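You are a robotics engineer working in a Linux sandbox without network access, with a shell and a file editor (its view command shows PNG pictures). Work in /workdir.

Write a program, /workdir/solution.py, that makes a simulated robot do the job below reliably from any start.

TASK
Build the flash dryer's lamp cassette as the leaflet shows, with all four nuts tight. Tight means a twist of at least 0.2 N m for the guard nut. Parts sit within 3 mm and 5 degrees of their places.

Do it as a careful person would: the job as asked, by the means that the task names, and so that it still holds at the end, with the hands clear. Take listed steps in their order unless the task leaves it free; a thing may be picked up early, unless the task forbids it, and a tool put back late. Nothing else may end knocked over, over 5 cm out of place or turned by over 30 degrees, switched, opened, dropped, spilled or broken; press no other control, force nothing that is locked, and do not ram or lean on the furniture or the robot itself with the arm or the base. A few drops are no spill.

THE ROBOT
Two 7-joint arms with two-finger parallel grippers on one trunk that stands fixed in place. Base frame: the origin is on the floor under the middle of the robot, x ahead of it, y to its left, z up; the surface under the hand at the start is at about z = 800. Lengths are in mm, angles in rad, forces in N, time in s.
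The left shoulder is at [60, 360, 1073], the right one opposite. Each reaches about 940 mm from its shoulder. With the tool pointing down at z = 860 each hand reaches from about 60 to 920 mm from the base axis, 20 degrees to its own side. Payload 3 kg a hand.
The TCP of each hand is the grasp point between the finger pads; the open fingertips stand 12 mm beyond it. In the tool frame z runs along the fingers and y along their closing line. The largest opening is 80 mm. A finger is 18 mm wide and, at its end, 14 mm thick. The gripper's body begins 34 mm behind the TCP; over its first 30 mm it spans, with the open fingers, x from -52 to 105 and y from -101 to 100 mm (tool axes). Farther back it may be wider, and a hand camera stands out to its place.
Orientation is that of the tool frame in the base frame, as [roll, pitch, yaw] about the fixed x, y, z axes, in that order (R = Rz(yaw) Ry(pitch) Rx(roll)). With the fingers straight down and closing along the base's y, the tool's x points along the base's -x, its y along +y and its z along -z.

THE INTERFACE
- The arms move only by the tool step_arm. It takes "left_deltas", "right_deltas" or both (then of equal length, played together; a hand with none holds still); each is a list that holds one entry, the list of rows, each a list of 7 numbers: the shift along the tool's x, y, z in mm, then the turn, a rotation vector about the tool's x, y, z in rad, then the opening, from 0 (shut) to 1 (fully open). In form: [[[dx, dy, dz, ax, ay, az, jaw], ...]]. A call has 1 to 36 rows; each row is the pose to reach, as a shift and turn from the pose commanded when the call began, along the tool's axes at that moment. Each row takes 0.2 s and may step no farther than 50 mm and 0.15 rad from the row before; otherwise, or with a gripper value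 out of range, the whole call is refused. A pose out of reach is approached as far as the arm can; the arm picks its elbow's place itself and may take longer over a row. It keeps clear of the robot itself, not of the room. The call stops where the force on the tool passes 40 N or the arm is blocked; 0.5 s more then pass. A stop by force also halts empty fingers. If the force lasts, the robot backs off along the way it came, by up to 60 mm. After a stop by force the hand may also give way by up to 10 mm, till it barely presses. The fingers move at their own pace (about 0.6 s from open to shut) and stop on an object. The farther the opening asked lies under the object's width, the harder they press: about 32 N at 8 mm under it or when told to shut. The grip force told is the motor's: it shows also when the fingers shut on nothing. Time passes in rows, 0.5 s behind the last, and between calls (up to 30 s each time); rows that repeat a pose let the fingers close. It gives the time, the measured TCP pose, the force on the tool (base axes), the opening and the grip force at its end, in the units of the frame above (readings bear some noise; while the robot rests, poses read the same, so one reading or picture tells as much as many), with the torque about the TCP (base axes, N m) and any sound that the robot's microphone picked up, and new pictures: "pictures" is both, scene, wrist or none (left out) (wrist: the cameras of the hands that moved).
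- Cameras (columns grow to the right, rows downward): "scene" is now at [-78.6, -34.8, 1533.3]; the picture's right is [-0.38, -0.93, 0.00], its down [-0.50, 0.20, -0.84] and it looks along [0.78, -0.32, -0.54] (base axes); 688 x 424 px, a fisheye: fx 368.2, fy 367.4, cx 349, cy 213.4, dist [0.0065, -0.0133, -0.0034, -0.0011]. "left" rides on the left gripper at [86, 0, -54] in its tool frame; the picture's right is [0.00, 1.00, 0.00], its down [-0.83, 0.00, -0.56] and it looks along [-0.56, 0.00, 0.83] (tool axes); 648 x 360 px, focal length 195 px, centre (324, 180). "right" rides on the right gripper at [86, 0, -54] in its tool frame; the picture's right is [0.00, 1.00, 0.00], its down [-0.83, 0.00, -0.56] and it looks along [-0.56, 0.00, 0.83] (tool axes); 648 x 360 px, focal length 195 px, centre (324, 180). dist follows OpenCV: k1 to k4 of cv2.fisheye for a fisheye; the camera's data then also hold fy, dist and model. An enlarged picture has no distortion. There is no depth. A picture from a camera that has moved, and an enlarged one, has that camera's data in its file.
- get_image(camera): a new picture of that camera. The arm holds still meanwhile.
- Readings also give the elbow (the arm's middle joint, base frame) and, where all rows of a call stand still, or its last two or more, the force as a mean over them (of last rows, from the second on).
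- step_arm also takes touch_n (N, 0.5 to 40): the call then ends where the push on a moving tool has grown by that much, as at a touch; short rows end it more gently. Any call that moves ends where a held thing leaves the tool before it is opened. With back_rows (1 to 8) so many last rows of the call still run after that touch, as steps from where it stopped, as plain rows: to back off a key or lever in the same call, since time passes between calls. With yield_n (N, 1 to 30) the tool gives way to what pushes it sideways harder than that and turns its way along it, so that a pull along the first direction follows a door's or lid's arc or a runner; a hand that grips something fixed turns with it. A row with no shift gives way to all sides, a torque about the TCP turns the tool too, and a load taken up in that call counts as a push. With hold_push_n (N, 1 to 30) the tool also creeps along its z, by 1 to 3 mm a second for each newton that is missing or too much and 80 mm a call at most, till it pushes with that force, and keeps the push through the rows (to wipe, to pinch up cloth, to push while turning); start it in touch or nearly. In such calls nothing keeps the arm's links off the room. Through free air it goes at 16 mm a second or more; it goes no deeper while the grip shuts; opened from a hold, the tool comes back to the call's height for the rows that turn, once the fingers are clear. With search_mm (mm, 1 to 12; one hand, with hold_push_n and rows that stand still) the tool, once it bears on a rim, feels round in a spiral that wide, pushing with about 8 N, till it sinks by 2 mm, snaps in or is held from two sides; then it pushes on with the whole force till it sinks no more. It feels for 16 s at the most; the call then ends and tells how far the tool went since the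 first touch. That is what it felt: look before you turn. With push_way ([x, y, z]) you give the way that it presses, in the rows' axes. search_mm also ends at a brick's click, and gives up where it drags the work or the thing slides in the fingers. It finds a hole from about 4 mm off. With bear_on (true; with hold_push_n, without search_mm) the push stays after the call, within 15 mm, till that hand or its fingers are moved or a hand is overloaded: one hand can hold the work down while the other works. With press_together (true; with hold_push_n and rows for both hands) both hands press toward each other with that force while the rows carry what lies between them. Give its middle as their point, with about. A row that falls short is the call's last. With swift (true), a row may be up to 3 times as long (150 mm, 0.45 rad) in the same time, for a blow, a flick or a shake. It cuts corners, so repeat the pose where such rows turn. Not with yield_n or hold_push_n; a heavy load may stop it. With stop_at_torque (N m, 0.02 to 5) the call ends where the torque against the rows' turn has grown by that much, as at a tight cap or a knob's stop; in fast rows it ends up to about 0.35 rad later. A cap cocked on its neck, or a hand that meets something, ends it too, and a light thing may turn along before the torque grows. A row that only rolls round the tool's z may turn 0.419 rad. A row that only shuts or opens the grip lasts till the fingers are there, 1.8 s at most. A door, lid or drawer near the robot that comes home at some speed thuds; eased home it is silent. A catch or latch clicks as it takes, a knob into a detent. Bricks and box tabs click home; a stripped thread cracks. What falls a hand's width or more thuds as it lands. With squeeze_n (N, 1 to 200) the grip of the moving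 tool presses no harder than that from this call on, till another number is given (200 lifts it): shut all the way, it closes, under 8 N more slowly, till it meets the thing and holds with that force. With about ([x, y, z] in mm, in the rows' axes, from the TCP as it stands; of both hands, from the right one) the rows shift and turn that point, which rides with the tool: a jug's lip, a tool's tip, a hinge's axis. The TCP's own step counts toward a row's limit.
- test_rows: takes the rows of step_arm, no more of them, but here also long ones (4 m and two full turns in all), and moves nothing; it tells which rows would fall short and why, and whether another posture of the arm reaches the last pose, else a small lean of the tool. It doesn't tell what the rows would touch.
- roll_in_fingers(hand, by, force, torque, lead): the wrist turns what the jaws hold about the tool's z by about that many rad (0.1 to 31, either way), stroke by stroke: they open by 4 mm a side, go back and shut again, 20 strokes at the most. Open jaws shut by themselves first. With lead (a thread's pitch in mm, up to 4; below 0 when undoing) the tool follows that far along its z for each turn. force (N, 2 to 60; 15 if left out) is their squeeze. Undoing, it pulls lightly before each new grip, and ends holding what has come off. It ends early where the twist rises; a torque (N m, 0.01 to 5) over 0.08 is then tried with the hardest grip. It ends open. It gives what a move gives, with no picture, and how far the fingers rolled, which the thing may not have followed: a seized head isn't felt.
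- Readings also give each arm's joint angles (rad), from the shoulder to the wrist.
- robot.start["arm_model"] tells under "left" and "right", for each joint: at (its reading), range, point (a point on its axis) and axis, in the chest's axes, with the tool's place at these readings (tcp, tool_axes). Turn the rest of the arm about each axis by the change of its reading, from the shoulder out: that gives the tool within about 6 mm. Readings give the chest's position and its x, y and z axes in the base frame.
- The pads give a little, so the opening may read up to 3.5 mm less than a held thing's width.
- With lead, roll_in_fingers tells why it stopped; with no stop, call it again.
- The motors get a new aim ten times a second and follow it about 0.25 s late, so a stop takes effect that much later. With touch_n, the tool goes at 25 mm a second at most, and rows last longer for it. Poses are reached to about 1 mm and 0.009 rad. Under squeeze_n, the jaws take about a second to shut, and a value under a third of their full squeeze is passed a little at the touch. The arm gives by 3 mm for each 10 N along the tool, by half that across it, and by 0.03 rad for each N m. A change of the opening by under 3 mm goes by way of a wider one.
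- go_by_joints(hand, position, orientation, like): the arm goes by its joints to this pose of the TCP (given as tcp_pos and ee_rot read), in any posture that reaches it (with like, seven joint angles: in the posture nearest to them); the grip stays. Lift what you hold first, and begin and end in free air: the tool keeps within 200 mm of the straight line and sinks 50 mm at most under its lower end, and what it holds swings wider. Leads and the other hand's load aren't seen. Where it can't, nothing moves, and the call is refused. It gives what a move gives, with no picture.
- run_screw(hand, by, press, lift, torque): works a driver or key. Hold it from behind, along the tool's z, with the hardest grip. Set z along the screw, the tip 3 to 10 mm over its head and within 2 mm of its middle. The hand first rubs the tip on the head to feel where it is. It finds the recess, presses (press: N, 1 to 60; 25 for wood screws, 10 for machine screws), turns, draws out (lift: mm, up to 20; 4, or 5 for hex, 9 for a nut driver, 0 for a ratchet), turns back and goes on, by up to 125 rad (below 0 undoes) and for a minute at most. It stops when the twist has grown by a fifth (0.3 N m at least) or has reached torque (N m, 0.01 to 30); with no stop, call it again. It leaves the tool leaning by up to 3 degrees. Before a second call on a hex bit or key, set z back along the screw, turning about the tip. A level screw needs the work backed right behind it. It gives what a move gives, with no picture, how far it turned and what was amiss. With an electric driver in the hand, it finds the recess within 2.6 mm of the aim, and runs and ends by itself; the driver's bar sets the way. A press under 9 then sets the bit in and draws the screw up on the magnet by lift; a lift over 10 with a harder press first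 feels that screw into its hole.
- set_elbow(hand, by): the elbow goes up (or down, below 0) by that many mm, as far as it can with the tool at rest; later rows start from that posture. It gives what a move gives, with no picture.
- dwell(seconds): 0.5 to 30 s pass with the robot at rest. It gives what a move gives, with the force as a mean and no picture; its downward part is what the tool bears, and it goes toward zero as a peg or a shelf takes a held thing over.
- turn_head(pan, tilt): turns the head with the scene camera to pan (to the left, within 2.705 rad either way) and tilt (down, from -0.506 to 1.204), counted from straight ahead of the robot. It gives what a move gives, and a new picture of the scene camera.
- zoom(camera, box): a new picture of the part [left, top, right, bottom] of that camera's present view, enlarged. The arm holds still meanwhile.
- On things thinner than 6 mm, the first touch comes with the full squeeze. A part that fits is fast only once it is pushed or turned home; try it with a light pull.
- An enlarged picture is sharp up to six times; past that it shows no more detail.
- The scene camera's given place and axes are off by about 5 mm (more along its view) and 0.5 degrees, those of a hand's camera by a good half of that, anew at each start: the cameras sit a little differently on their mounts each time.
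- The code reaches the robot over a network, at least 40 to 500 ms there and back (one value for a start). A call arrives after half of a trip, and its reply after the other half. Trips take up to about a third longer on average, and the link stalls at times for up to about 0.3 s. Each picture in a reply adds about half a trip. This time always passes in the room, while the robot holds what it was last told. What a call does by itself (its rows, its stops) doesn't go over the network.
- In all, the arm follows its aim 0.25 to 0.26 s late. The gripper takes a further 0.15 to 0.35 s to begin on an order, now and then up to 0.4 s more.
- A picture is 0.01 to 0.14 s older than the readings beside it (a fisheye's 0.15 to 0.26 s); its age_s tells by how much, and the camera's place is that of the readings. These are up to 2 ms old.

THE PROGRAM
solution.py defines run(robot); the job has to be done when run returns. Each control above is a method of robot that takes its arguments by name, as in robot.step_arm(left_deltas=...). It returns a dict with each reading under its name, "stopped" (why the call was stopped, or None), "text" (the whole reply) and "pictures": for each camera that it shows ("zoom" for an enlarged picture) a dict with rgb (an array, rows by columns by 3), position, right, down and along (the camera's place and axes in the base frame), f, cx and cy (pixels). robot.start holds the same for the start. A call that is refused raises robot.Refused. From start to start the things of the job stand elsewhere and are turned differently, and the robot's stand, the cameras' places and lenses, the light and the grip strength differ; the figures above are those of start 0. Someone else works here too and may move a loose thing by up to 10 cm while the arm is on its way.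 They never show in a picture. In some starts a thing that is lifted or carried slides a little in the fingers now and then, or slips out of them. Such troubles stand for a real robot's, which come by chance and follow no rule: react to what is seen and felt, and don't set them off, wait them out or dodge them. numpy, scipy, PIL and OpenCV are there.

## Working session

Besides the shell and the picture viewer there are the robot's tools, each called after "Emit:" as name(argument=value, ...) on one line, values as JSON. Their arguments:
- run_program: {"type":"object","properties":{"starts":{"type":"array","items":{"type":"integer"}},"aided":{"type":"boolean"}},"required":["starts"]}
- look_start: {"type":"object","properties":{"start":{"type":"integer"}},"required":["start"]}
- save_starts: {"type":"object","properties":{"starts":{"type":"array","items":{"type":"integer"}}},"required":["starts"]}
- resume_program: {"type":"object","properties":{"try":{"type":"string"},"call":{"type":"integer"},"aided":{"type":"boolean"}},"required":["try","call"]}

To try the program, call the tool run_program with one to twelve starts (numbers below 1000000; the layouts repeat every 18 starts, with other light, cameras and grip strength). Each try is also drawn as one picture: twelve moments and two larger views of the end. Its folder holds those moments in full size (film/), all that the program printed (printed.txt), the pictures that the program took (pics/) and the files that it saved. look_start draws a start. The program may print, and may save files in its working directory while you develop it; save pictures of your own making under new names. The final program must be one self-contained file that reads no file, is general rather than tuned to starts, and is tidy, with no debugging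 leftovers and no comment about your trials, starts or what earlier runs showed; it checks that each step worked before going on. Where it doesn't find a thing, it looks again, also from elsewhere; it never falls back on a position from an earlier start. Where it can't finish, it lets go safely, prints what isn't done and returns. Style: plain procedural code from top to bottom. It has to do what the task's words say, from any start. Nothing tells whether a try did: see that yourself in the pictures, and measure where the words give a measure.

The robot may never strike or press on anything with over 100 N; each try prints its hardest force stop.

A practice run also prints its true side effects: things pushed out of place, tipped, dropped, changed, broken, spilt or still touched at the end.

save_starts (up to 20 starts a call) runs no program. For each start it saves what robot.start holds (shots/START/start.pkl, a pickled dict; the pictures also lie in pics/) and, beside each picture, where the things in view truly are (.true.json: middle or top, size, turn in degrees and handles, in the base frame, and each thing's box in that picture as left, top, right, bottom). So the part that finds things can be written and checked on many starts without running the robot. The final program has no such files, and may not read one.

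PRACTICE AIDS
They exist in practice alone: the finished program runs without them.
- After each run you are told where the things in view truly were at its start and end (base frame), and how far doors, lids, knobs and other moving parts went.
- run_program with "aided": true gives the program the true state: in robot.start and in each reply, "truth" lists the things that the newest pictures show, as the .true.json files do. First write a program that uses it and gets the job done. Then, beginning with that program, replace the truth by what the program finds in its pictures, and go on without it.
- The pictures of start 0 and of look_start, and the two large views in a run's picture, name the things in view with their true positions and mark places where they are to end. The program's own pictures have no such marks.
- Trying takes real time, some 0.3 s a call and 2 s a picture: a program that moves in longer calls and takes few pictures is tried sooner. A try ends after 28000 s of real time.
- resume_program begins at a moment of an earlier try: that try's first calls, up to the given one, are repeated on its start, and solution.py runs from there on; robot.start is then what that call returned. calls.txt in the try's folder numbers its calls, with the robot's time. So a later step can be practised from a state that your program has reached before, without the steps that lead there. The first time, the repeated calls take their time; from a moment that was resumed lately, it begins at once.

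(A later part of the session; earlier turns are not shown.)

Emit:
run_program(starts=[20,22,30,23], aided=true)

```text
start 20: the program ran to its end; ended at 425 s after 218 calls; force stops 0; side effects: none; picture: runs/021_start20/film.png
truly, at the start (base frame, mm): lamp saddle middle [689.0, 246.0, 824.0], turned -67.0 degrees; lamp saddle middle [637.0, 223.0, 824.0], turned -45.0 degrees; lamp saddle middle [855.0, 50.0, 824.0], turned 5.0 degrees; lamp saddle middle [616.0, 329.0, 812.0], turned -112.0 degrees; lamp saddle middle [678.0, 161.0, 824.0], turned 115.0 degrees; lamp saddle middle [585.0, 21.0, 824.0], turned -15.0 degrees; lamp saddle middle [583.0, -21.0, 824.0], turned -167.0 degrees; quartz lamp middle [766.0, 180.0, 829.0], turned -90.0 degrees; quartz lamp middle [810.0, 304.0, 818.0], turned -177.0 degrees; quartz lamp middle [842.0, 180.0, 829.0], turned -90.0 degrees; quartz lamp middle [880.0, 180.0, 829.0], turned -90.0 degrees; keeper bar middle [597.0, 180.0, 825.0], turned -90.0 degrees; keeper bar middle [597.0, -340.0, 825.0], turned -90.0 degrees; lamp guard middle [860.0, -416.0, 822.0], turned -95.0 degrees; guard nut middle [585.0, -128.0, 820.0], turned 20.0 degrees; guard nut middle [543.0, -238.0, 812.0], turned 90.0 degrees
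truly, at the end (base frame, mm): lamp saddle middle [781.0, 8.0, 832.0], turned -90.0 degrees; lamp saddle middle [668.0, 8.0, 832.0], turned 90.0 degrees; lamp saddle middle [707.0, -168.0, 832.0], turned 91.0 degrees; lamp saddle middle [744.0, -168.0, 832.0], turned -90.0 degrees; lamp saddle middle [743.0, 8.0, 832.0], turned 91.0 degrees; lamp saddle middle [876.0, 9.0, 824.0], turned 129.0 degrees; lamp saddle middle [783.0, -168.0, 832.0], turned -90.0 degrees; lamp saddle middle [705.0, 7.0, 832.0], turned -90.0 degrees; quartz lamp middle [766.0, 179.0, 829.0], turned -90.0 degrees; quartz lamp middle [810.0, 305.0, 818.0], turned -177.0 degrees; quartz lamp middle [842.0, 180.0, 829.0], turned -90.0 degrees; quartz lamp middle [880.0, 180.0, 829.0], turned -90.0 degrees; keeper bar middle [597.0, 180.0, 825.0], turned -90.0 degrees; keeper bar middle [597.0, -340.0, 825.0], turned -90.0 degrees; lamp guard middle [860.0, -416.0, 822.0], turned -95.0 degrees; guard nut middle [585.0, -128.0, 820.0], turned 20.0 degrees
stopped: there is no place to put the lamp
not done: 1 saddle(s) not in place
not done: 4 lamp(s) not in place
not done: 2 bar(s) not in place
not done: 1 guard(s) not in place
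not done: 4 nut(s) not in place
0 of 4 nuts are tight

start 22: the program ran to its end; ended at 1660 s after 842 calls; force stops 0; side effects: none; picture: runs/021_start22/film.png
truly, at the start (base frame, mm): lamp saddle middle [602.0, -35.0, 824.0], turned -177.0 degrees; lamp saddle middle [905.0, 91.0, 812.0], turned -59.0 degrees; lamp saddle middle [871.0, 171.0, 812.0], turned 150.0 degrees; lamp saddle middle [627.0, 103.0, 824.0], turned 40.0 degrees; lamp saddle middle [502.0, 191.0, 818.0], turned 123.0 degrees; lamp saddle middle [536.0, -179.0, 824.0], turned 179.0 degrees; lamp saddle middle [705.0, 78.0, 824.0], turned -123.0 degrees; lamp saddle middle [670.0, 34.0, 824.0], turned -155.0 degrees; quartz lamp middle [652.0, 236.0, 807.0], turned 3.0 degrees; quartz lamp middle [754.0, 80.0, 829.0], turned -90.0 degrees; quartz lamp middle [792.0, 80.0, 829.0], turned -90.0 degrees; quartz lamp middle [867.0, -98.0, 806.0], turned 91.0 degrees; keeper bar middle [547.0, 80.0, 825.0], turned -90.0 degrees; keeper bar middle [547.0, -440.0, 825.0], turned -90.0 degrees; lamp guard middle [745.0, -440.0, 822.0], turned -90.0 degrees; guard nut middle [583.0, -438.0, 820.0], turned -1.0 degrees
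truly, at the end (base frame, mm): lamp saddle middle [731.0, -267.0, 832.0], turned 90.0 degrees; lamp saddle middle [617.0, -268.0, 832.0], turned -90.0 degrees; lamp saddle middle [655.0, -267.0, 832.0], turned 90.0 degrees; lamp saddle middle [731.0, -91.0, 832.0], turned -90.0 degrees; lamp saddle middle [693.0, -267.0, 832.0], turned 90.0 degrees; lamp saddle middle [693.0, -91.0, 832.0], turned 90.0 degrees; lamp saddle middle [617.0, -92.0, 832.0], turned 90.0 degrees; lamp saddle middle [655.0, -91.0, 832.0], turned 90.0 degrees; quartz lamp middle [655.0, -180.0, 838.0], turned -90.0 degrees; quartz lamp middle [731.0, -179.0, 838.0], turned -90.0 degrees; quartz lamp middle [693.0, -180.0, 838.0], turned -90.0 degrees; quartz lamp middle [617.0, -180.0, 838.0], turned 90.0 degrees; keeper bar middle [674.0, -92.0, 849.0], turned -180.0 degrees; keeper bar middle [674.0, -268.0, 849.0], turned -180.0 degrees; lamp guard middle [674.0, -180.0, 864.0], turned -90.0 degrees; guard nut middle [586.0, -268.0, 870.0], turned 57.0 degrees
4 of 4 nuts are tight

start 30: the program ran to its end; ended at 1426 s after 829 calls; force stops 0; side effects: none; picture: runs/021_start30/film.png
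truly, at the start (base frame, mm): lamp saddle middle [537.0, 201.0, 812.0], turned 96.0 degrees; lamp saddle middle [903.0, 175.0, 824.0], turned 36.0 degrees; lamp saddle middle [879.0, -16.0, 824.0], turned -93.0 degrees; lamp saddle middle [711.0, 213.0, 824.0], turned -145.0 degrees; lamp saddle middle [837.0, 381.0, 810.0], turned 105.0 degrees; lamp saddle middle [541.0, 301.0, 810.0], turned -161.0 degrees; lamp saddle middle [577.0, 40.0, 824.0], turned -9.0 degrees; lamp saddle middle [638.0, 358.0, 824.0], turned -168.0 degrees; quartz lamp middle [766.0, 230.0, 829.0], turned -90.0 degrees; quartz lamp middle [804.0, 230.0, 829.0], turned -90.0 degrees; quartz lamp middle [842.0, 230.0, 829.0], turned -90.0 degrees; quartz lamp middle [957.0, 310.0, 807.0], turned -60.0 degrees; keeper bar middle [597.0, 230.0, 825.0], turned -90.0 degrees; keeper bar middle [597.0, -290.0, 825.0], turned -90.0 degrees; lamp guard middle [818.0, -321.0, 822.0], turned -88.0 degrees; guard nut middle [621.0, -457.0, 808.0], turned -110.0 degrees
truly, at the end (base frame, mm): lamp saddle middle [782.0, -118.0, 832.0], turned -90.0 degrees; lamp saddle middle [668.0, -118.0, 832.0], turned 90.0 degrees; lamp saddle middle [744.0, -118.0, 832.0], turned -90.0 degrees; lamp saddle middle [782.0, 58.0, 832.0], turned -90.0 degrees; lamp saddle middle [668.0, 58.0, 832.0], turned -90.0 degrees; lamp saddle middle [706.0, -118.0, 832.0], turned -90.0 degrees; lamp saddle middle [706.0, 58.0, 832.0], turned 90.0 degrees; lamp saddle middle [744.0, 58.0, 832.0], turned -90.0 degrees; quartz lamp middle [782.0, -30.0, 838.0], turned -90.0 degrees; quartz lamp middle [744.0, -30.0, 838.0], turned -90.0 degrees; quartz lamp middle [706.0, -31.0, 838.0], turned -90.0 degrees; quartz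 lamp middle [668.0, -30.0, 838.0], turned -90.0 degrees; keeper bar middle [724.0, 58.0, 849.0], turned 0.0 degrees; keeper bar middle [725.0, -118.0, 849.0], turned -180.0 degrees; lamp guard middle [725.0, -30.0, 864.0], turned -90.0 degrees; guard nut middle [813.0, -118.0, 870.0], turned -125.0 degrees
4 of 4 nuts are tight

start 23: the program ran to its end; ended at 586 s after 277 calls; force stops 0; side effects: lc saddle5 broken; picture: runs/021_start23/film.png
truly, at the start (base frame, mm): lamp saddle middle [722.0, 283.0, 812.0], turned 39.0 degrees; lamp saddle middle [662.0, 248.0, 824.0], turned -11.0 degrees; lamp saddle middle [881.0, -83.0, 810.0], turned 160.0 degrees; lamp saddle middle [483.0, 241.0, 812.0], turned 115.0 degrees; lamp saddle middle [597.0, 53.0, 824.0], turned -174.0 degrees; lamp saddle middle [500.0, -3.0, 818.0], turned 122.0 degrees; lamp saddle middle [584.0, 286.0, 810.0], turned 121.0 degrees; lamp saddle middle [815.0, -144.0, 824.0], turned 13.0 degrees; quartz lamp middle [716.0, 130.0, 829.0], turned -90.0 degrees; quartz lamp middle [754.0, 130.0, 829.0], turned -90.0 degrees; quartz lamp middle [792.0, 130.0, 829.0], turned -90.0 degrees; quartz lamp middle [627.0, 235.0, 818.0], turned -87.0 degrees; keeper bar middle [547.0, 130.0, 825.0], turned -90.0 degrees; keeper bar middle [547.0, -390.0, 825.0], turned -90.0 degrees; lamp guard middle [745.0, -390.0, 822.0], turned -90.0 degrees; guard nut middle [872.0, -235.0, 812.0], turned 85.0 degrees
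truly, at the end (base frame, mm): lamp saddle middle [657.0, -42.0, 832.0], turned 90.0 degrees; lamp saddle middle [618.0, -42.0, 832.0], turned 90.0 degrees; lamp saddle middle [881.0, -83.0, 810.0], turned 160.0 degrees; lamp saddle middle [732.0, -218.0, 832.0], turned -90.0 degrees; lamp saddle middle [733.0, -42.0, 832.0], turned 90.0 degrees; lamp saddle middle [-6460.0, -7943.0, -60008.0], turned 50.0 degrees; lamp saddle middle [584.0, 286.0, 810.0], turned 121.0 degrees; lamp saddle middle [695.0, -42.0, 832.0], turned -90.0 degrees; quartz lamp middle [716.0, 130.0, 829.0], turned -90.0 degrees; quartz lamp middle [754.0, 130.0, 829.0], turned -90.0 degrees; quartz lamp middle [792.0, 130.0, 829.0], turned -90.0 degrees; quartz lamp middle [627.0, 235.0, 818.0], turned -87.0 degrees; keeper bar middle [547.0, 130.0, 825.0], turned -90.0 degrees; keeper bar middle [547.0, -390.0, 825.0], turned -90.0 degrees; lamp guard middle [745.0, -390.0, 822.0], turned -90.0 degrees; guard nut middle [872.0, -235.0, 812.0], turned 85.0 degrees
a saddle slipped out of the fingers
stopped: dev: no progress
not done: 3 saddle(s) not in place
not done: 4 lamp(s) not in place
not done: 2 bar(s) not in place
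not done: 1 guard(s) not in place
not done: 4 nut(s) not in place
0 of 4 nuts are tight
```

```bash
cd /workdir; awk '$1>=138 && $1<=165' runs/021_start23/log.txt | cut -c1-230 | head -40; echo; tail -16 runs/021_start20/log.txt | cut -c1-230
```

```text
138 284   grip <0.5 -0.1 7.7 y90.1 t140.1> -> <0.5 -0.1 7.7 y90.1 t140.3> (0.78 0.73 0.63)
138 284    there? saddle <730.9 -218.4 843.9 y-90.0 t0.2> 0.92 143 0.26
138 284   bench (0.30 0.14 0.00) -1.34 (0.81 392)
140 288     ! step_arm touch 3 
140 288   short (0.13 -0.06 0.47) (0.70 -0.10 1.70)
140 288   short (0.13 -0.06 0.47) (0.70 -0.10 1.70)
143 290   refit saddle <732.3 -217.9 832.0 y-90.1 t0.0> -> <732.5 -217.8 832.5 y-90.0 t0.3> 38.53
143 290    there? saddle <732.5 -217.8 832.5 y-90.0 t0.3> 0.96 90 0.24
143 290 STATE 14 open; real 254 cpu 36 mem 344
143 290 PLAN right saddle <493.8 -2.1 813.7 y-134.6 t83.4> <488.8 -0.4 818.3 y156.7 t131.5> 42.38 True 9.36
144 305   travel right <380.0 -640.0 1080.0 y180.0 t180.0> at (879 879 1080 1080) q (-2.62 0.84 2.10 2.39 -0.72 1.34 -0.13) (-81.20 -528 1317)
146 316   travel right <488.8 -0.4 918.3 y156.7 t131.5> at (1080 1080 918 918) q (-0.94 -1.03 1.85 2.38 0.44 0.28 1.14) (-41.40 -84.40 1216)
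147 316   refit saddle <493.8 -2.1 813.7 y-134.6 t83.4> -> <505.7 -2.5 800.9 y-137.0 t86.4> -7.07
147 316   rests <492.9 0.8 812.0 y-138.9 t90.0> False True -15.56
147 316    there? saddle <505.7 -2.5 800.9 y-137.0 t86.4> 0.49 136 0.20
147 316    there? saddle <485.6 3.6 817.6 y141.5 t26.6> 0.49 120 0.02
147 316 STATE 14 open; real 271 cpu 44 mem 344
148 323   travel right <380.0 -640.0 1080.0 y180.0 t180.0> at (919 919 1080 1080) q (-0.69 -0.37 -0.02 2.44 -0.01 1.07 -0.71) (28.20 -336 1397)
156 324    there? guard <743.5 -388.9 822.0 y-0.1 t0.0> 0.80 1509 0.57
156 324    there? bar <547.0 -388.9 825.0 y89.9 t0.0> 0.96 424 0.85
156 324    there? bar <547.8 129.1 825.0 y90.0 t0.0> 0.90 352 0.82
156 324    there? lamp <792.4 129.6 828.7 y89.9 t0.0> 0.83 373 0.96
156 324    there? lamp <716.6 129.4 828.7 y90.0 t0.0> 0.86 394 0.94
156 324    there? lamp <754.6 129.5 828.7 y89.9 t0.0> 0.86 395 0.95
156 324    there? lamp <628.4 234.3 818.2 y93.1 t0.0> 0.76 370 0.93
156 324    there? nut <871.2 -233.7 813.1 y84.0 t87.3> 0.87 98 1.00
156 324    there? nut <676.2 -515.2 820.4 y0.0 t2.5> 0.81 170 1.00
156 324    there? nut <495.3 -479.7 808.3 y-0.1 t2.0> 0.88 83 0.99
156 324    there? nut <642.2 -558.0 808.4 y-0.2 t2.6> 0.79 150 1.00
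156 324    there? saddle <584.5 285.4 810.0 y79.8 t89.9> 0.79 145 0.40
156 324    there? saddle <880.4 -82.7 810.0 y16.5 t89.8> 0.78 131 0.30
156 324    there? saddle <732.9 -42.0 832.0 y89.8 t0.0> 0.94 190 0.30
156 324    there? saddle <695.0 -42.3 832.0 y90.0 t0.0> 0.93 166 0.30
156 324    there? saddle <657.1 -42.0 832.0 y89.7 t0.0> 0.95 194 0.29
156 324    there? saddle <618.8 -42.0 832.0 y89.8 t0.0> 0.86 182 0.22
156 324    there? saddle <732.2 -217.3 832.0 y-90.0 t0.0> 0.87 294 0.18
156 324    there? saddle <493.8 -2.1 813.8 y-134.5 t83.1> 0.56 138 0.33
156 324    there? saddle <501.3 -3.0 817.9 y122.0 t27.8> 0.86 103 0.48
156 324 STATE 14 open; real 283 cpu 46 mem 397
156 324 PLAN right saddle <501.3 -3.0 817.9 y122.0 t27.8> <498.5 -2.4 824.3 y-142.8 t155.9> 34.00 True 1.28

206 396   rests <876.1 8.5 823.7 y129.2 t0.0> True False 79.50
206 396    there? saddle <876.1 8.5 823.7 y129.2 t0.0> 0.97 99 0.69
206 396 PLAN left lamp <766.3 179.4 828.4 y90.0 t0.0> <766.3 179.4 835.4 y90.0 t180.0> 27.00 False 10.92
207 405   travel left <766.3 179.4 935.4 y90.0 t180.0> at (902 902 935 935) q (0.05 0.72 0.27 1.39 -0.21 1.06 -1.21) (326 323 1260)
208 405   refit lamp <766.3 179.4 828.4 y90.0 t0.0> -> <765.8 179.8 827.4 y90.0 t1.0> 53.53
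208 405   rests <765.9 179.7 828.4 y90.0 t0.0> True False 42.34
208 405    there? lamp <765.9 179.7 828.4 y90.0 t0.0> 0.85 166 0.94
209 408   travel left <765.9 179.7 870.4 y90.0 t180.0> at (936 936 870 870) q (0.05 0.80 0.26 1.42 -0.22 0.95 -1.21) (340 323 1236)
210 408   refit lamp <765.9 179.7 828.4 y90.0 t0.0> -> <765.9 179.7 827.6 y90.1 t0.8> 90.97
210 408   rests <766.0 179.8 828.4 y90.0 t0.0> True False 79.66
210 408    there? lamp <766.0 179.8 828.4 y90.0 t0.0> 0.82 162 0.86
210 408  replan (<766.0 179.8 835.4 y90.0 t180.0> <-0.0 0.0 7.0 y180.0 t180.0> 27.00 False 10.92)
212 412   at part (0.15 1.14 -0.72) (0.10 -0.80 -0.10)
213 414   holding 12.00 13 20.10 (-3.00 0.90 1.70)
215 417     ! step_arm touch 4 
217 423   travel left <380.0 640.0 1080.0 y180.0 t180.0> at (870 870 1080 1080) q (-0.53 -0.39 -0.17 2.45 -0.07 1.08 -0.66) (16.40 351 1395)
```

```bash
cd /workdir && grep -hE "TIGHTEN|twists|stroke True" runs/021_start{22,30}/log.txt | cut -c1-200; grep -h "at its end\|left the tool" runs/021_*/log.txt | cut -c1-200; grep -E "FREE|pushed" runs/021_start22/log.txt | cut -c1-200; grep STATE runs/021_start22/log.txt | tail -7
```

```text
605 1195 TIGHTEN right <586.7 -92.3 882.5 y40.0 t180.0> 5.06
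654 1307   stroke True 0.29 <585.5 -92.8 876.1 y23.0 t180.0> (-0.18 0.08 -0.05) (1.20 1.90 0.50) 29.60
666 1321   twists (0.12 -0.01 -0.13 0.10 0.15 0.22 0.28 0.48)
666 1321   stroke True 0.54 <585.6 -92.3 876.4 y8.7 t179.9> (-0.05 0.05 0.48) (-0.20 -1.20 0.90) 45.40
668 1325 TIGHTEN right <761.0 -269.0 882.5 y20.0 t180.0> 5.06
708 1411   stroke True 1.23 <761.3 -267.2 876.2 y-51.2 t179.9> (-0.17 0.00 -0.02) (-1.10 -0.20 0.70) 28.50
725 1432   twists (0.16 0.26 0.29 0.26 0.25 0.08 0.10 -0.05 -0.10 0.20 0.22 0.44 0.47)
725 1432   stroke True 0.90 <761.9 -268.0 877.1 y-31.4 t179.6> (0.15 -0.24 0.47) (-1.20 -0.90 -0.10) 44.70
727 1436 TIGHTEN right <585.5 -267.8 882.5 y20.0 t180.0> 5.06
767 1525   stroke True 0.29 <586.0 -267.9 877.6 y2.7 t179.8> (0.04 0.07 0.10) (1.50 0.20 0.00) 28.60
779 1539   twists (0.01 -0.01 -0.20 0.11 0.24 0.35 0.34 0.51)
779 1539   stroke True 0.55 <586.1 -267.9 876.2 y-11.5 t179.8> (0.16 -0.03 0.51) (0.60 0.30 0.80) 44.80
781 1542 TIGHTEN right <762.5 -92.2 882.5 y30.0 t180.0> 5.06
821 1631   stroke True 0.48 <761.4 -91.4 877.4 y2.3 t179.9> (-0.10 0.00 0.05) (0.20 -1.00 0.40) 41.70
831 1645   twists (0.07 0.13 0.19 0.31 0.31 0.42)
831 1645   stroke True 0.40 <761.1 -91.8 877.6 y6.8 t179.8> (-0.14 0.12 0.42) (-0.90 -2.30 3.20) 45.00
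569 906 TIGHTEN right <636.4 57.4 882.4 y50.0 t180.0> 5.06
609 991   stroke True 0.16 <637.8 57.8 876.7 y40.6 t179.9> (-0.22 -0.13 0.16) (0.40 0.40 1.00) 42.30
626 1008   twists (0.13 0.20 0.30 0.27 0.32 0.30 0.12 0.14 0.02 -0.15 0.16 0.40 0.51)
626 1008   stroke True 0.89 <637.6 57.0 876.8 y-1.1 t179.9> (-0.06 0.09 0.51) (1.60 -0.90 0.10) 43.90
628 1012 TIGHTEN right <813.0 -118.3 882.4 y30.0 t180.0> 5.06
663 1085   stroke True 5.05 <813.0 -118.2 877.0 y100.7 t179.8> (0.15 -0.23 -0.16) (1.00 -1.90 -0.40) 28.80
678 1103   twists (0.22 0.25 0.14 0.07 -0.11 -0.21 0.26 0.28 0.23 0.31 0.42)
678 1103   stroke True 0.76 <813.1 -118.9 877.2 y-13.8 t179.9> (0.24 -0.17 0.42) (-2.10 -2.30 2.40) 44.10
680 1106 TIGHTEN right <636.5 -118.7 882.4 y30.0 t180.0> 5.06
720 1184   stroke True 1.67 <636.8 -118.6 876.1 y-66.5 t179.9> (0.13 -0.14 0.04) (-3.00 -1.40 3.50) 24.70
729 1194   twists (-0.05 0.15 0.29 0.37 0.43)
729 1194   stroke True 0.34 <636.6 -118.3 877.0 y10.6 t179.8> (0.19 -0.06 0.43) (-1.50 -2.50 -0.50) 44.50
731 1197 TIGHTEN left <811.9 56.6 883.8 y-130.0 t170.0> 2.44
808 1400   stroke True 2.53 <812.5 58.3 877.8 y90.0 t169.7> (0.16 0.08 0.10) (5.40 -1.20 -0.30) 24.00
818 1415   twists (0.15 0.24 0.26 0.09 0.49 0.57)
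818 1415   stroke True 0.41 <812.0 58.0 877.5 y-153.1 t169.9> (0.19 0.09 0.57) (-1.20 0.50 1.30) 44.30
600 1190     ! step_arm right hand out of reach, approached as far as the arm can: row 14 (row 14: joint 5, 6 at its end (1 is at the shoulder); short by 1.0 mm and 0.105 rad
604 1195     ! step_arm right hand out of reach, approached as far as the arm can: row 3 (row 3: joint 5, 6 at its end (1 is at the shoulder); short by 9.0 mm and 0.017 rad)
606 1197     ! step_arm right hand out of reach, approached as far as the arm can: row 1 (row 1: joint 5, 6 at its end (1 is at the shoulder); short by 13.0 mm and 0.017 rad)
607 1198     ! step_arm right hand out of reach, approached as far as the arm can: row 1 (row 1: joint 5, 6 at its end (1 is at the shoulder); short by 4.0 mm and 0.035 rad)
608 1201     ! step_arm right hand out of reach, approached as far as the arm can: row 10 (row 10: joint 5, 6 at its end (1 is at the shoulder); short by 28.0 mm and 0.052 ra
609 1202     ! step_arm right hand out of reach, approached as far as the arm can: row 1 (row 1: joint 5, 6 at its end (1 is at the shoulder); short by 10.0 mm and 0.07 rad)
610 1204     ! step_arm right hand out of reach, approached as far as the arm can: row 3 (row 3: joint 5, 6 at its end (1 is at the shoulder); short by 24.0 mm and 0.035 rad)
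611 1205     ! step_arm right hand out of reach, approached as far as the arm can: row 1 (row 1: joint 5, 6 at its end (1 is at the shoulder); short by 13.0 mm and 0.087 rad)
612 1207     ! step_arm right hand out of reach, approached as far as the arm can: row 3 (row 3: joint 5, 6 at its end (1 is at the shoulder); short by 30.0 mm and 0.052 rad)
613 1208     ! step_arm right hand out of reach, approached as far as the arm can: row 1 (row 1: joint 5, 6 at its end (1 is at the shoulder); short by 13.0 mm and 0.087 rad)
165 346     ! step_arm heard: crash stopped in row 7 (right hand): the held thing left the tool; the commanded pose is now the measured one
319 622 FREE lamp <866.9 -98.1 806.0 y90.4 t0.0> (right <867.2 -217.6 815.7 y-179.6 t170.0> <866.8 -152.6 815.7 y-179.6 t170.0>)
323 653   pushed (0.59 -0.72 -0.75) (0.40 -0.50 0.10)
333 672 FREE lamp <866.7 -39.1 806.0 y90.2 t0.0> (right <866.2 -158.7 816.6 y0.2 t160.0> <866.0 -93.7 816.6 y0.2 t160.0>)
337 696   pushed (0.60 0.65 0.48) (-0.20 -0.40 0.30)
350 727 FREE lamp <867.0 21.1 806.0 y90.0 t0.0> (right <868.0 -100.9 819.5 y-2.5 t155.0> <868.0 -35.9 819.5 y-2.5 t155.0>)
357 758   pushed (2.10 -0.97 -0.51) (-0.90 0.20 0.70)
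369 786 FREE lamp <868.6 79.5 806.0 y89.9 t0.0> (right <868.5 -43.1 820.2 y-3.8 t150.0> <868.6 -8.1 820.2 y-3.8 t150.0>)
375 813   pushed (0.50 -0.34 -0.59) (0.10 0.40 0.30)
387 842 FREE lamp <869.7 108.5 806.0 y89.6 t0.0> (left <864.0 -9.1 820.2 y3.3 t150.0> <864.2 15.9 820.2 y3.3 t150.0>)
391 856   pushed (-0.08 -0.19 -0.59) (0.70 -0.50 -0.40)
583 1155 STATE 1 open; real 914 cpu 96 mem 467
605 1195 STATE 0 open; real 953 cpu 97 mem 467
668 1325 STATE 0 open; real 1092 cpu 98 mem 467
727 1436 STATE 0 open; real 1228 cpu 99 mem 467
781 1542 STATE 0 open; real 1358 cpu 99 mem 467
833 1648 STATE 0 open; real 1487 cpu 99 mem 467
842 1656 STATE 0 open; real 1498 cpu 100 mem 467
```

```bash
cd /workdir && awk '$1>=157 && $1<=168' runs/021_start23/log.txt | grep -v "there?" | cut -c1-230 | head -20; echo; awk '$1>=583 && $1<=655' runs/021_start22/log.txt | grep -E "travel|stroke|PLAN|go_by" | cut -c1-200; grep -c "at its end" runs/021_start22/log.txt; python3 - <<'EOF'
import re,glob,numpy as np
np.set_printoptions(precision=2,suppress=True,linewidth=170)
for f in sorted(glob.glob('runs/021_*/log.txt')):
    for l in open(f):
        m=re.match(r'(\d+) \d+ +travel (\w+) (<.*>) at .* q \((.*)\) \((.*)\)',l)
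        if m:
            q=np.array(m[4].split(),float);e=np.array(m[5].split(),float)
            if abs(q[2])>1.6 or abs(q[4])>1.5 or e[2]<1080: print(f[9:16],m[1],m[2],m[3],q,e)
EOF
```

```text
157 335   travel right <498.5 -2.4 924.3 y-142.8 t155.9> at (1080 1080 924 924) q (-1.37 -0.38 2.12 2.33 -0.09 0.37 0.28) (100 -194 1352)
158 335   refit saddle <501.3 -3.0 817.9 y122.0 t27.8> -> <499.7 -3.1 818.6 y124.1 t26.0> 45.83
158 335   rests <499.8 -1.5 816.5 y128.4 t0.0> False False -6.79
159 338   travel right <496.9 -2.5 870.2 y-142.8 t155.9> at (923 923 870 870) q (-1.51 -0.49 2.27 2.34 0.02 0.25 0.24) (110 -161 1325)
160 338   refit saddle <499.7 -3.1 818.6 y124.1 t26.0> -> <500.1 -2.8 818.2 y123.5 t26.9> 89.84
160 338   rests <499.4 -1.9 817.5 y127.1 t0.0> False False -15.09
160 338  replan (<497.4 -2.5 824.7 y-141.8 t157.0> <-0.0 0.0 7.0 y90.0 t175.0> 34.00 True 0.72)
162 341   at part (-0.46 -0.59 0.71) (0.50 0.20 0.20)
163 343   holding 20.10 20 25.20 (-0.70 0.90 0.20)
164 344  put True <694.3 -217.8 832.0 y89.9 t0.0> 0.07
165 346     ! step_arm heard: crash stopped in row 7 (right hand): the held thing left the tool; the commanded pose is now the measured one
165 346   travel right <694.4 -217.8 870.0 y179.9 t175.0> at (874 874 874 874) q (-1.82 -0.41 2.46 2.30 0.14 0.30 0.08) (157 -190 1335)
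165 346 STATE 14 open; real 294 cpu 47 mem 397
166 351   travel right <380.0 -640.0 1080.0 y180.0 t180.0> at (874 874 1080 1080) q (-2.57 0.93 2.10 2.39 -0.78 1.41 -0.07) (-97.00 -545 1295)

583 1155 PLAN right nut <703.3 -584.9 812.9 y6.8 t87.3> <704.3 -593.2 818.4 y96.8 t132.7> 40.00 True 7.96
584 1161   travel right <704.3 -593.2 918.4 y96.8 t132.7> at (916 916 918 918) q (-0.46 0.96 -0.13 1.04 0.72 1.73 0.79) (328 -506 1187)
586 1164   travel right <704.7 -594.9 869.8 y96.8 t132.7> at (919 919 870 870) q (-0.47 1.04 -0.12 1.02 0.72 1.68 0.75) (334 -510 1164)
592 1180   travel right <586.5 -98.7 906.0 y-100.2 t140.0> at (931 931 931 931) q (-0.08 0.34 0.49 2.22 1.10 0.48 -1.99) (237 -331 1348)
606 1197   travel right <380.0 -640.0 1080.0 y180.0 t180.0> at (919 919 1080 1080) q (1.29 0.80 -0.72 1.67 2.83 -0.58 -1.65) (190 -116 1247)
608 1201   travel right <380.0 -640.0 1080.0 y180.0 t180.0> at (920 920 1080 1080) q (1.20 0.06 -1.02 2.23 2.85 -0.57 -2.52) (149 -330 1385)
610 1204   travel right <380.0 -640.0 1080.0 y180.0 t180.0> at (989 989 1080 1080) q (1.18 0.03 -1.02 2.25 2.83 -0.57 -2.55) (142 -339 1390)
612 1207   travel right <380.0 -640.0 1080.0 y180.0 t180.0> at (990 990 1080 1080) q (1.53 0.02 -1.41 2.26 2.85 -0.57 -2.60) (142 -347 1390)
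615 1221   travel right <586.7 -92.3 915.9 y40.0 t180.0> at (1079 1079 916 916) q (0.14 0.35 0.34 2.06 -0.16 0.76 -3.27) (234 -305 1344)
619 1229   stroke False 5.06 <586.7 -93.1 883.3 y110.0 t179.9> (-0.03 0.03 0.01) (0.60 -3.10 2.20) 43.50
624 1241   stroke False 5.06 <586.6 -93.2 881.7 y109.5 t179.9> (0.01 0.07 -0.05) (-1.20 -0.30 3.60) 27.50
629 1252   stroke False 5.06 <586.4 -92.9 879.7 y109.8 t180.0> (-0.08 0.01 -0.05) (4.80 -1.00 -0.30) 43.20
634 1263   stroke False 5.07 <586.4 -93.4 879.4 y109.1 t179.9> (-0.05 -0.17 -0.04) (4.00 -1.90 1.00) 29.40
639 1274   stroke False 5.06 <586.6 -93.0 878.9 y109.2 t180.0> (-0.04 0.06 -0.04) (1.20 -1.50 2.20) 43.60
644 1286   stroke False 5.06 <586.5 -92.7 877.9 y109.2 t179.9> (0.01 0.01 0.04) (0.10 1.30 2.80) 28.20
649 1297   stroke False 5.06 <586.2 -92.7 877.0 y109.5 t179.9> (0.02 -0.01 0.01) (-0.10 0.30 -0.30) 43.40
654 1307   stroke True 0.29 <585.5 -92.8 876.1 y23.0 t180.0> (-0.18 0.08 -0.05) (1.20 1.90 0.50) 29.60
10
start20 18 right <380.0 -640.0 1080.0 y180.0 t180.0> [-2.63  0.83  2.1   2.39 -0.71  1.33 -0.14] [ -82.9 -522.  1321. ]
start20 29 left <380.0 640.0 1080.0 y180.0 t180.0> [-2.62  0.85  2.1   2.39 -0.74  1.34 -0.13] [ -87.7  526.  1311. ]
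start22 17 right <380.0 -640.0 1080.0 y180.0 t180.0> [-2.62  0.85  2.1   2.4  -0.74  1.33 -0.12] [ -87.3 -528.  1311. ]
start22 28 left <380.0 640.0 1080.0 y180.0 t180.0> [-2.63  0.83  2.11  2.39 -0.71  1.33 -0.13] [ -81.2  520.  1316. ]
start22 606 right <380.0 -640.0 1080.0 y180.0 t180.0> [ 1.29  0.8  -0.72  1.67  2.83 -0.58 -1.65] [ 190. -116. 1247.]
start22 608 right <380.0 -640.0 1080.0 y180.0 t180.0> [ 1.2   0.06 -1.02  2.23  2.85 -0.57 -2.52] [ 149. -330. 1385.]
start22 610 right <380.0 -640.0 1080.0 y180.0 t180.0> [ 1.18  0.03 -1.02  2.25  2.83 -0.57 -2.55] [ 142. -339. 1390.]
start22 612 right <380.0 -640.0 1080.0 y180.0 t180.0> [ 1.53  0.02 -1.41  2.26  2.85 -0.57 -2.6 ] [ 142. -347. 1390.]
start23 18 right <380.0 -640.0 1080.0 y180.0 t180.0> [-2.62  0.84  2.1   2.39 -0.71  1.34 -0.13] [ -86.2 -526.  1316. ]
start23 29 left <380.0 640.0 1080.0 y180.0 t180.0> [-2.62  0.85  2.1   2.39 -0.73  1.34 -0.13] [ -86.4  528.  1314. ]
start23 125 right <479.0 238.6 916.6 y-155.5 t129.1> [-1.32 -0.91  2.25  1.95  0.23 -0.1   0.72] [  51.5  -69.4 1223. ]
start23 127 right <477.7 239.1 870.0 y-155.5 t129.1> [-1.35 -1.01  2.29  1.9   0.26 -0.14  0.76] [  57.9  -57.6 1196. ]
start23 133 right <726.6 -217.8 870.0 y-0.1 t140.0> [-2.44 -0.72  2.44  1.93 -1.18 -0.26 -1.58] [ 290. -236. 1268.]
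start23 144 right <380.0 -640.0 1080.0 y180.0 t180.0> [-2.62  0.84  2.1   2.39 -0.72  1.34 -0.13] [ -81.2 -528.  1317. ]
start23 146 right <488.8 -0.4 918.3 y156.7 t131.5> [-0.94 -1.03  1.85  2.38  0.44  0.28  1.14] [ -41.4  -84.4 1216. ]
start23 157 right <498.5 -2.4 924.3 y-142.8 t155.9> [-1.37 -0.38  2.12  2.33 -0.09  0.37  0.28] [ 100. -194. 1352.]
start23 159 right <496.9 -2.5 870.2 y-142.8 t155.9> [-1.51 -0.49  2.27  2.34  0.02  0.25  0.24] [ 110. -161. 1325.]
start23 165 right <694.4 -217.8 870.0 y179.9 t175.0> [-1.82 -0.41  2.46  2.3   0.14  0.3   0.08] [ 157. -190. 1335.]
start23 166 right <380.0 -640.0 1080.0 y180.0 t180.0> [-2.57  0.93  2.1   2.39 -0.78  1.41 -0.07] [ -97. -545. 1295.]
start23 266 left <462.3 146.8 870.0 y-13.9 t140.6> [-0.05  0.14  0.63  2.57 -1.52  0.66 -1.33] [ 172.  315. 1376.]
start30 18 right <380.0 -640.0 1080.0 y180.0 t180.0> [-2.63  0.83  2.11  2.39 -0.71  1.33 -0.14] [ -83. -520. 1319.]
start30 29 left <380.0 640.0 1080.0 y180.0 t180.0> [-2.62  0.84  2.1   2.39 -0.72  1.35 -0.12] [ -85.6  527.  1316. ]
start30 139 right <533.0 200.2 916.3 y-173.5 t129.3> [-1.27 -1.08  2.09  1.86  0.39  0.15  0.87] [  40.6  -53.5 1185. ]
start30 141 right <533.1 199.8 869.6 y-173.5 t129.3> [-1.31 -1.16  2.14  1.83  0.41  0.1   0.9 ] [  49.3  -44.4 1159. ]
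start30 147 right <778.7 -118.2 869.6 y-0.1 t140.0> [-2.5  -0.79  2.73  1.76 -0.44 -0.01 -2.25] [ 302. -219. 1242.]
start30 158 right <380.0 -640.0 1080.0 y180.0 t180.0> [-2.63  0.82  2.1   2.39 -0.7   1.33 -0.13] [ -81.4 -522.  1320. ]
start30 185 left <536.9 302.6 869.6 y157.1 t150.1> [ 0.17  0.2   0.1   2.44  1.96  0.04 -2.08] [ 199.  329. 1366.]
start30 187 left <536.9 304.1 869.6 y145.3 t145.0> [ 0.13  0.15  0.06  2.5   1.91  0.24 -2.28] [ 191.  338. 1374.]
```

```bash
cd /workdir && wc -l src/*.py && cat src/a_geom.py src/b_models.py
```

```text
  201 src/a_geom.py
  111 src/b_models.py
  204 src/c_fit.py
  327 src/d_world.py
  202 src/e_arm.py
  267 src/f_look.py
  235 src/g_plan.py
  410 src/h_work.py
 1957 total
"""Build the lamp cassette: saddles, lamps, keeper bars, guard, nuts.

Lengths are in mm, angles in rad. A pose is a 4 x 4 matrix in the base frame.
Parts are found by fitting the edges of their models to the pictures.
"""
import itertools

import cv2
import numpy as np
from scipy.spatial.transform import Rotation

X, Y, UP = np.eye(3)
DEG = np.pi / 180


# ---------------------------------------------------------------- poses

def pose(place=(0, 0, 0), turn=(0, 0, 0)):
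    """The pose with this place and this rotation vector."""
    T = np.eye(4)
    T[:3, :3] = cv2.Rodrigues(np.array(turn, float))[0]
    T[:3, 3] = place
    return T


def pose_of_axes(place, y, z):
    """The pose with this z axis, and its y axis as near to y as it can be."""
    z = unit(z)
    x = unit(np.cross(y, z))
    T = np.eye(4)
    T[:3] = np.column_stack([x, np.cross(z, x), z, place])
    return T


def unit(v):
    v = np.asarray(v, float)
    return v / np.maximum(np.linalg.norm(v, axis=-1, keepdims=True), 1e-9)


def inverse(T):
    return np.linalg.inv(T)


def carry(T, points):
    return np.asarray(points, float) @ T[:3, :3].T + T[:3, 3]


def shifted(T, by):
    return pose(by) @ T


def raised(T, by):
    return shifted(T, by * UP)


def turned(T, turn, about=None):
    """T turned by a rotation vector of the base frame, about a point or its own place."""
    about = T[:3, 3] if about is None else about
    return pose(about, turn) @ shifted(T, -about)


def turn_of(T):
    return Rotation.from_matrix(T[:3, :3]).as_rotvec()


def yaw_of(T):
    return np.arctan2(T[1, 0], T[0, 0])


def angle_between(a, b):
    return np.arccos(np.clip(unit(a) @ unit(b), -1, 1))


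def wrapped(angle):
    return (angle + np.pi) % (2 * np.pi) - np.pi


def turn_between(A, B):
    return np.linalg.norm(turn_of(inverse(A) @ B))


def righting(T):
    """The least turn that sets one of a pose's axes upright."""
    axis = T[:3, abs(T[2, :3]).argmax()]
    axis = axis * np.sign(axis[2])
    return unit(np.cross(axis, UP)) * angle_between(axis, UP)


def distance(A, B):
    return np.linalg.norm(A[:3, 3] - B[:3, 3])


def turns_about(axis, degrees):
    return np.array([pose(turn=angle * DEG * axis) for angle in degrees])


def products(first, second):
    """Each pose of the first list times each of the second."""
    return (np.array(first)[:, None] @ second).reshape(-1, 4, 4)


def between(A, B, share):
    """The pose at this share of the straight way from A to B."""
    T = A @ pose(turn=share * turn_of(inverse(A) @ B))
    T[:3, 3] = A[:3, 3] + share * (B[:3, 3] - A[:3, 3])
    return T


# ---------------------------------------------------------------- models

def block(x, y, z):
    """A box, given by its span along each axis."""
    return np.sort(np.array([x, y, z], float), axis=1).T


def span(middle, width):
    return middle - width / 2, middle + width / 2


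def rod(start, end, radius):
    return np.array(start, float), np.array(end, float), radius


def loop(corners):
    corners = np.array(corners, float)
    return list(zip(corners, np.roll(corners, -1, axis=0)))


def prism_lines(corners, along):
    corners = np.array(corners, float)
    return loop(corners) + loop(corners + along) + [(c, c + along) for c in corners]


def block_lines(box):
    (x0, y0, z0), (x1, y1, z1) = box
    return prism_lines([(x0, y0, z0), (x1, y0, z0), (x1, y1, z0), (x0, y1, z0)], (0, 0, z1 - z0))


def ring(middle, axis, radius, count=24):
    axes = pose_of_axes(middle, np.roll(axis, 1), axis)
    a = np.arange(count) * 2 * np.pi / count
    return carry(axes, radius * np.column_stack([np.cos(a), np.sin(a), 0 * a]))


def along_lines(lines, step):
    """Points spread along the lines, and the line's direction at each."""
    points, ways = [np.zeros((0, 3))], [np.zeros((0, 3))]
    for a, b in lines:
        count = max(1, round(np.linalg.norm(b - a) / step))
        points.append(a + np.outer((np.arange(count) + 0.5) / count, b - a))
        ways.append(np.tile(unit(b - a), (count, 1)))
    return np.vstack(points), np.vstack(ways)


def model(lines=(), blocks=(), rods=(), step=1.5, flank_step=None):
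    """Sharp edges to look for, and solids that hide edges and stand in the hand's way."""
    points, ways = along_lines(lines, step)
    outline = [line for box in blocks for line in block_lines(box)]
    for start, end, radius in rods:
        outline += prism_lines(ring(start, unit(end - start), radius, 12), end - start)
    skin = np.vstack([along_lines(outline, 2)[0], [start for start, _ in outline]])
    return dict(points=points, ways=ways, blocks=list(blocks), rods=list(rods), step=step,
                flank_step=flank_step or step, skin=skin, radius=np.linalg.norm(skin, axis=1).max())


def cloud(blocks, step):
    """Points all over the faces of some boxes."""
    faces = []
    for low, high in blocks:
        lines = [np.linspace(a, b, int((b - a) / step) + 2) for a, b in zip(low, high)]
        grid = np.array(list(itertools.product(*lines)))
        faces.append(grid[((grid == low) | (grid == high)).any(1)])
    return np.vstack(faces)


def first_hit(shape, points, way):
    """At which share of its way from each point a ray meets the model's solids (inf: never)."""
    hit = np.full(len(points), np.inf)
    steep = np.where(abs(way) < 1e-9, 1e-9, way).T
    spans = []
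    for low, high in shape["blocks"]:
        a, b = (low + 0.1 - points).T / steep, (high - 0.1 - points).T / steep
        spans.append((np.minimum(a, b, order="C").max(0), np.maximum(a, b, order="C").min(0)))
    for start, end, radius in shape["rods"]:
        axis, length = unit(end - start), np.linalg.norm(end - start)
        at, rate = (points - start) @ axis, way @ axis + 1e-9
        off, drift = points - start - np.outer(at, axis), way - np.outer(rate, axis)
        square = (drift * drift).sum(1) + 1e-9
        nearest = -(off * drift).sum(1) / square
        half = nearest ** 2 - ((off * off).sum(1) - (0.98 * radius - 0.1) ** 2) / square
        half = np.sqrt(np.maximum(half, 0))
        a, b = (0.1 - at) / rate, (length - 0.1 - at) / rate
        spans.append((np.maximum(nearest - half, np.minimum(a, b)), np.minimum(nearest + half, np.maximum(a, b))))
    for enter, leave in spans:
        enter = np.maximum(enter, 0)
        hit = np.where(enter < np.minimum(leave, 1), np.minimum(hit, enter), hit)
    return hit


def disc(radius):
    return cv2.getStructuringElement(cv2.MORPH_ELLIPSE, (2 * radius + 1, 2 * radius + 1))


# The bench frame lies in the middle of the cassette's plate, on its top face.
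BOARD_TOP, TABLE_TOP, TABLE_HEIGHT = -8.0, -20.0, 800.0
PITCH, ROW = 38.0, 88.0
TAB_TOP, POST_TOP, STUD_TOP = 8.3, 24.2, 49.4
LANES = [k * PITCH for k in (1.5, 0.5, -0.5, -1.5)]
CORNERS = [(ROW, ROW), (-ROW, -ROW), (ROW, -ROW), (-ROW, ROW)]
BOARD = block((-161.3, 178), (-388, 388), (TABLE_TOP, BOARD_TOP))
TABLE = block((-206, 600), (-494, 494), (TABLE_TOP - 20, TABLE_TOP))


def cassette_model():
    plate = block((-104, 104), (-114, 114), (BOARD_TOP, 0))
    lines = block_lines(plate)[4:8] + block_lines(block((-78, 78), (-72, 72), (0, 0)))[:4]
    blocks, rods = [], []
    for side in (-1, 1):
        blocks.append(block((96 * side, 104 * side), (-70, 70), (0, 11.2)))
        blocks += [block(span(x, 11.8), span(ROW * side, 3.4), (0, TAB_TOP)) for x in LANES]
    lines += [line for box in blocks for line in block_lines(box)]
    for x, y in CORNERS:
        corners = [(x + 7 * np.cos(a), y + 7 * np.sin(a), 0) for a in np.arange(6) * np.pi / 3]
        lines += prism_lines(corners, (0, 0, POST_TOP)) + loop(ring((x, y, STUD_TOP), UP, 2.1, 6))
        rods.append(rod((x, y, POST_TOP), (x, y, STUD_TOP), 3))
        blocks += [block(span(x, a), span(y, b), (0, POST_TOP)) for a, b in ((7, 12.1), (12, 3.5))]
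    return model(lines, blocks + [plate], rods, step=2.5)


def jig_blocks():
    """The table and the board with its corner stops, lamp rack and rests for the bars."""
    blocks = [TABLE, BOARD]
    for a, b in itertools.product((-1, 1), repeat=2):
        blocks.append(block((79 * a, 114.5 * a), (114.5 * b, 124.5 * b), (BOARD_TOP, -1)))
        blocks.append(block((104.5 * a, 114.5 * a), (89 * b, 114.5 * b), (BOARD_TOP, -1)))
        blocks.append(block(span(-128, 26), span(260 * a + 60 * b, 10), (BOARD_TOP, 0)))
    for y in (260 - ROW, 260 + ROW):
        blocks.append(block((29, 167), span(y, 10), (BOARD_TOP, 4)))
        blocks += [block(span(98 + x + d, 6), span(y, 10), (4, 10)) for x in LANES for d in (-8.7, 8.7)]
    return blocks


def saddle_model():
    """The groove runs along x; the slot for the tab lies across it, underneath. The edges are rounded off."""
    edge = 11.7
    profile = [(-edge, -edge), (edge, -edge), (edge, edge), (5.5, edge), (5.4, 0.8), (-5.4, 0.8), (-5.5, edge),
               (-edge, edge)]
    lines = prism_lines([(-9.95, y, z) for y, z in profile], (19.9, 0, 0))
    lines += block_lines(block((-2.4, 2.4), (-6.7, 6.7), (-12, 0)))[:4]
    blocks = [block((-10, 10), y, (-12, top)) for y, top in (((-12, 12), 0.8), ((5.4, 12), 12), ((-12, -5.4), 12))]
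    return model(lines, blocks)


def lamp_model():
    """The ends get more points than the flanks, since they alone tell the place along the lamp."""
    lines = [line for at in (-100, -76.3, 76.3, 100) for line in loop(ring(at * X, X, 4.9, 32))]
    rods = [rod(-75.5 * X, 75.5 * X, 6.2), rod(75.5 * X, 100 * X, 4.9), rod(-100 * X, -75.5 * X, 4.9)]
    return model(lines, rods=rods, step=1, flank_step=3)


def bar_model():
    body = block((-100, 100), (-9, 9), (-5, 5))
    holes = [line for x in (-ROW, ROW) for z in (-5, 5) for line in loop(ring((x, 0, z), UP, 3.7, 16))]
    return model(block_lines(body + [[0.2], [-0.2]]) + holes, [body], step=2.5)


def guard_model():
    """The rails run along x, the wires and the handle along y."""
    blocks = [block((-100, 100), span(y, 18), (-10, -2)) for y in (-ROW, ROW)]
    blocks += [block(span(k * PITCH, 4), (-79, 79), (-6, -2)) for k in (-2, -1, 1, 2)]
    blocks.append(block((-6, 6), (-79, 79), (-10, 10)))
    holes = [line for x, y in CORNERS for line in loop(ring((x, y, -2), UP, 4, 16))]
    return model([line for box in blocks for line in block_lines(box)] + holes, blocks, step=4)


def nut_model():
    """A knurled head above a narrower collar."""
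    rims = ((8, 13, 40), (-3, 13, 40), (-8, 9.5, 28), (8, 3.2, 12), (-8, 3.2, 12))
    lines = [line for z, radius, count in rims for line in loop(ring(z * UP, UP, radius, count))]
    return model(lines, rods=[rod(-3 * UP, 8 * UP, 13), rod(-8 * UP, -3 * UP, 9.5)])


def leaflet_model():
    """The frame lies in the middle of the lower edge, with z up the sheet."""
    sheet = block((0, 4), (-210, 210), (0, 300))
    return model(loop([(0, -210, 0), (0, 210, 0), (0, 210, 300), (0, -210, 300)]), [sheet], step=6)


def finger_blocks(gap):
    steps = (((-7, 12), 0, 14.5, 18), ((-14, -7), 5, 20, 19), ((-36, -14), 5, 26, 21))
    return [block(span(0, width), (side * (gap / 2 + inner), side * (gap / 2 + outer)), z)
            for side in (-1, 1) for z, inner, outer, width in steps]


HAND_BLOCKS = [block((-22, 22), (-101, 101), (-60, -34)), block((-32, 32), (-104, 104), (-125, -60)),
               block((-53, -28), (-22, 22), (-90, -44)), block((66, 108), (-15, 15), (-85, -44)),
               block((30, 70), (-7, 7), (-100, -68))]
CASSETTE, BOARD_ALONE, LEAFLET = cassette_model(), model(blocks=[BOARD]), leaflet_model()
SHAPES = dict(saddle=saddle_model(), lamp=lamp_model(), bar=bar_model(), guard=guard_model(), nut=nut_model())
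HALF_TURNS = turns_about(UP, (0, 180))
SYMMETRIES = dict(saddle=HALF_TURNS, guard=HALF_TURNS, nut=turns_about(UP, range(0, 360, 10)),
                  bar=products(HALF_TURNS, turns_about(X, (0, 180))),
                  lamp=products(HALF_TURNS, turns_about(X, np.arange(0, 360, 2.5))))

# The parts' places in the bench frame, in the leaflet's order, and how far each part slides down to get there.
SEATS = ([("saddle", pose((x, y, 12), 90 * DEG * UP)) for y in (ROW, -ROW) for x in LANES]
         + [("lamp", pose((x, 0, 17.8), 90 * DEG * UP)) for x in LANES]
         + [("bar", pose((0, y, 29.1))) for y in (ROW, -ROW)]
         + [("guard", pose((0, 0, 44.1)))]
         + [("nut", pose((x, y, 50))) for x, y in CORNERS])
ENTRY = dict(saddle=8.3, lamp=11.2, bar=25.3, guard=15.3, nut=7.4)
THREAD = 6.2
```

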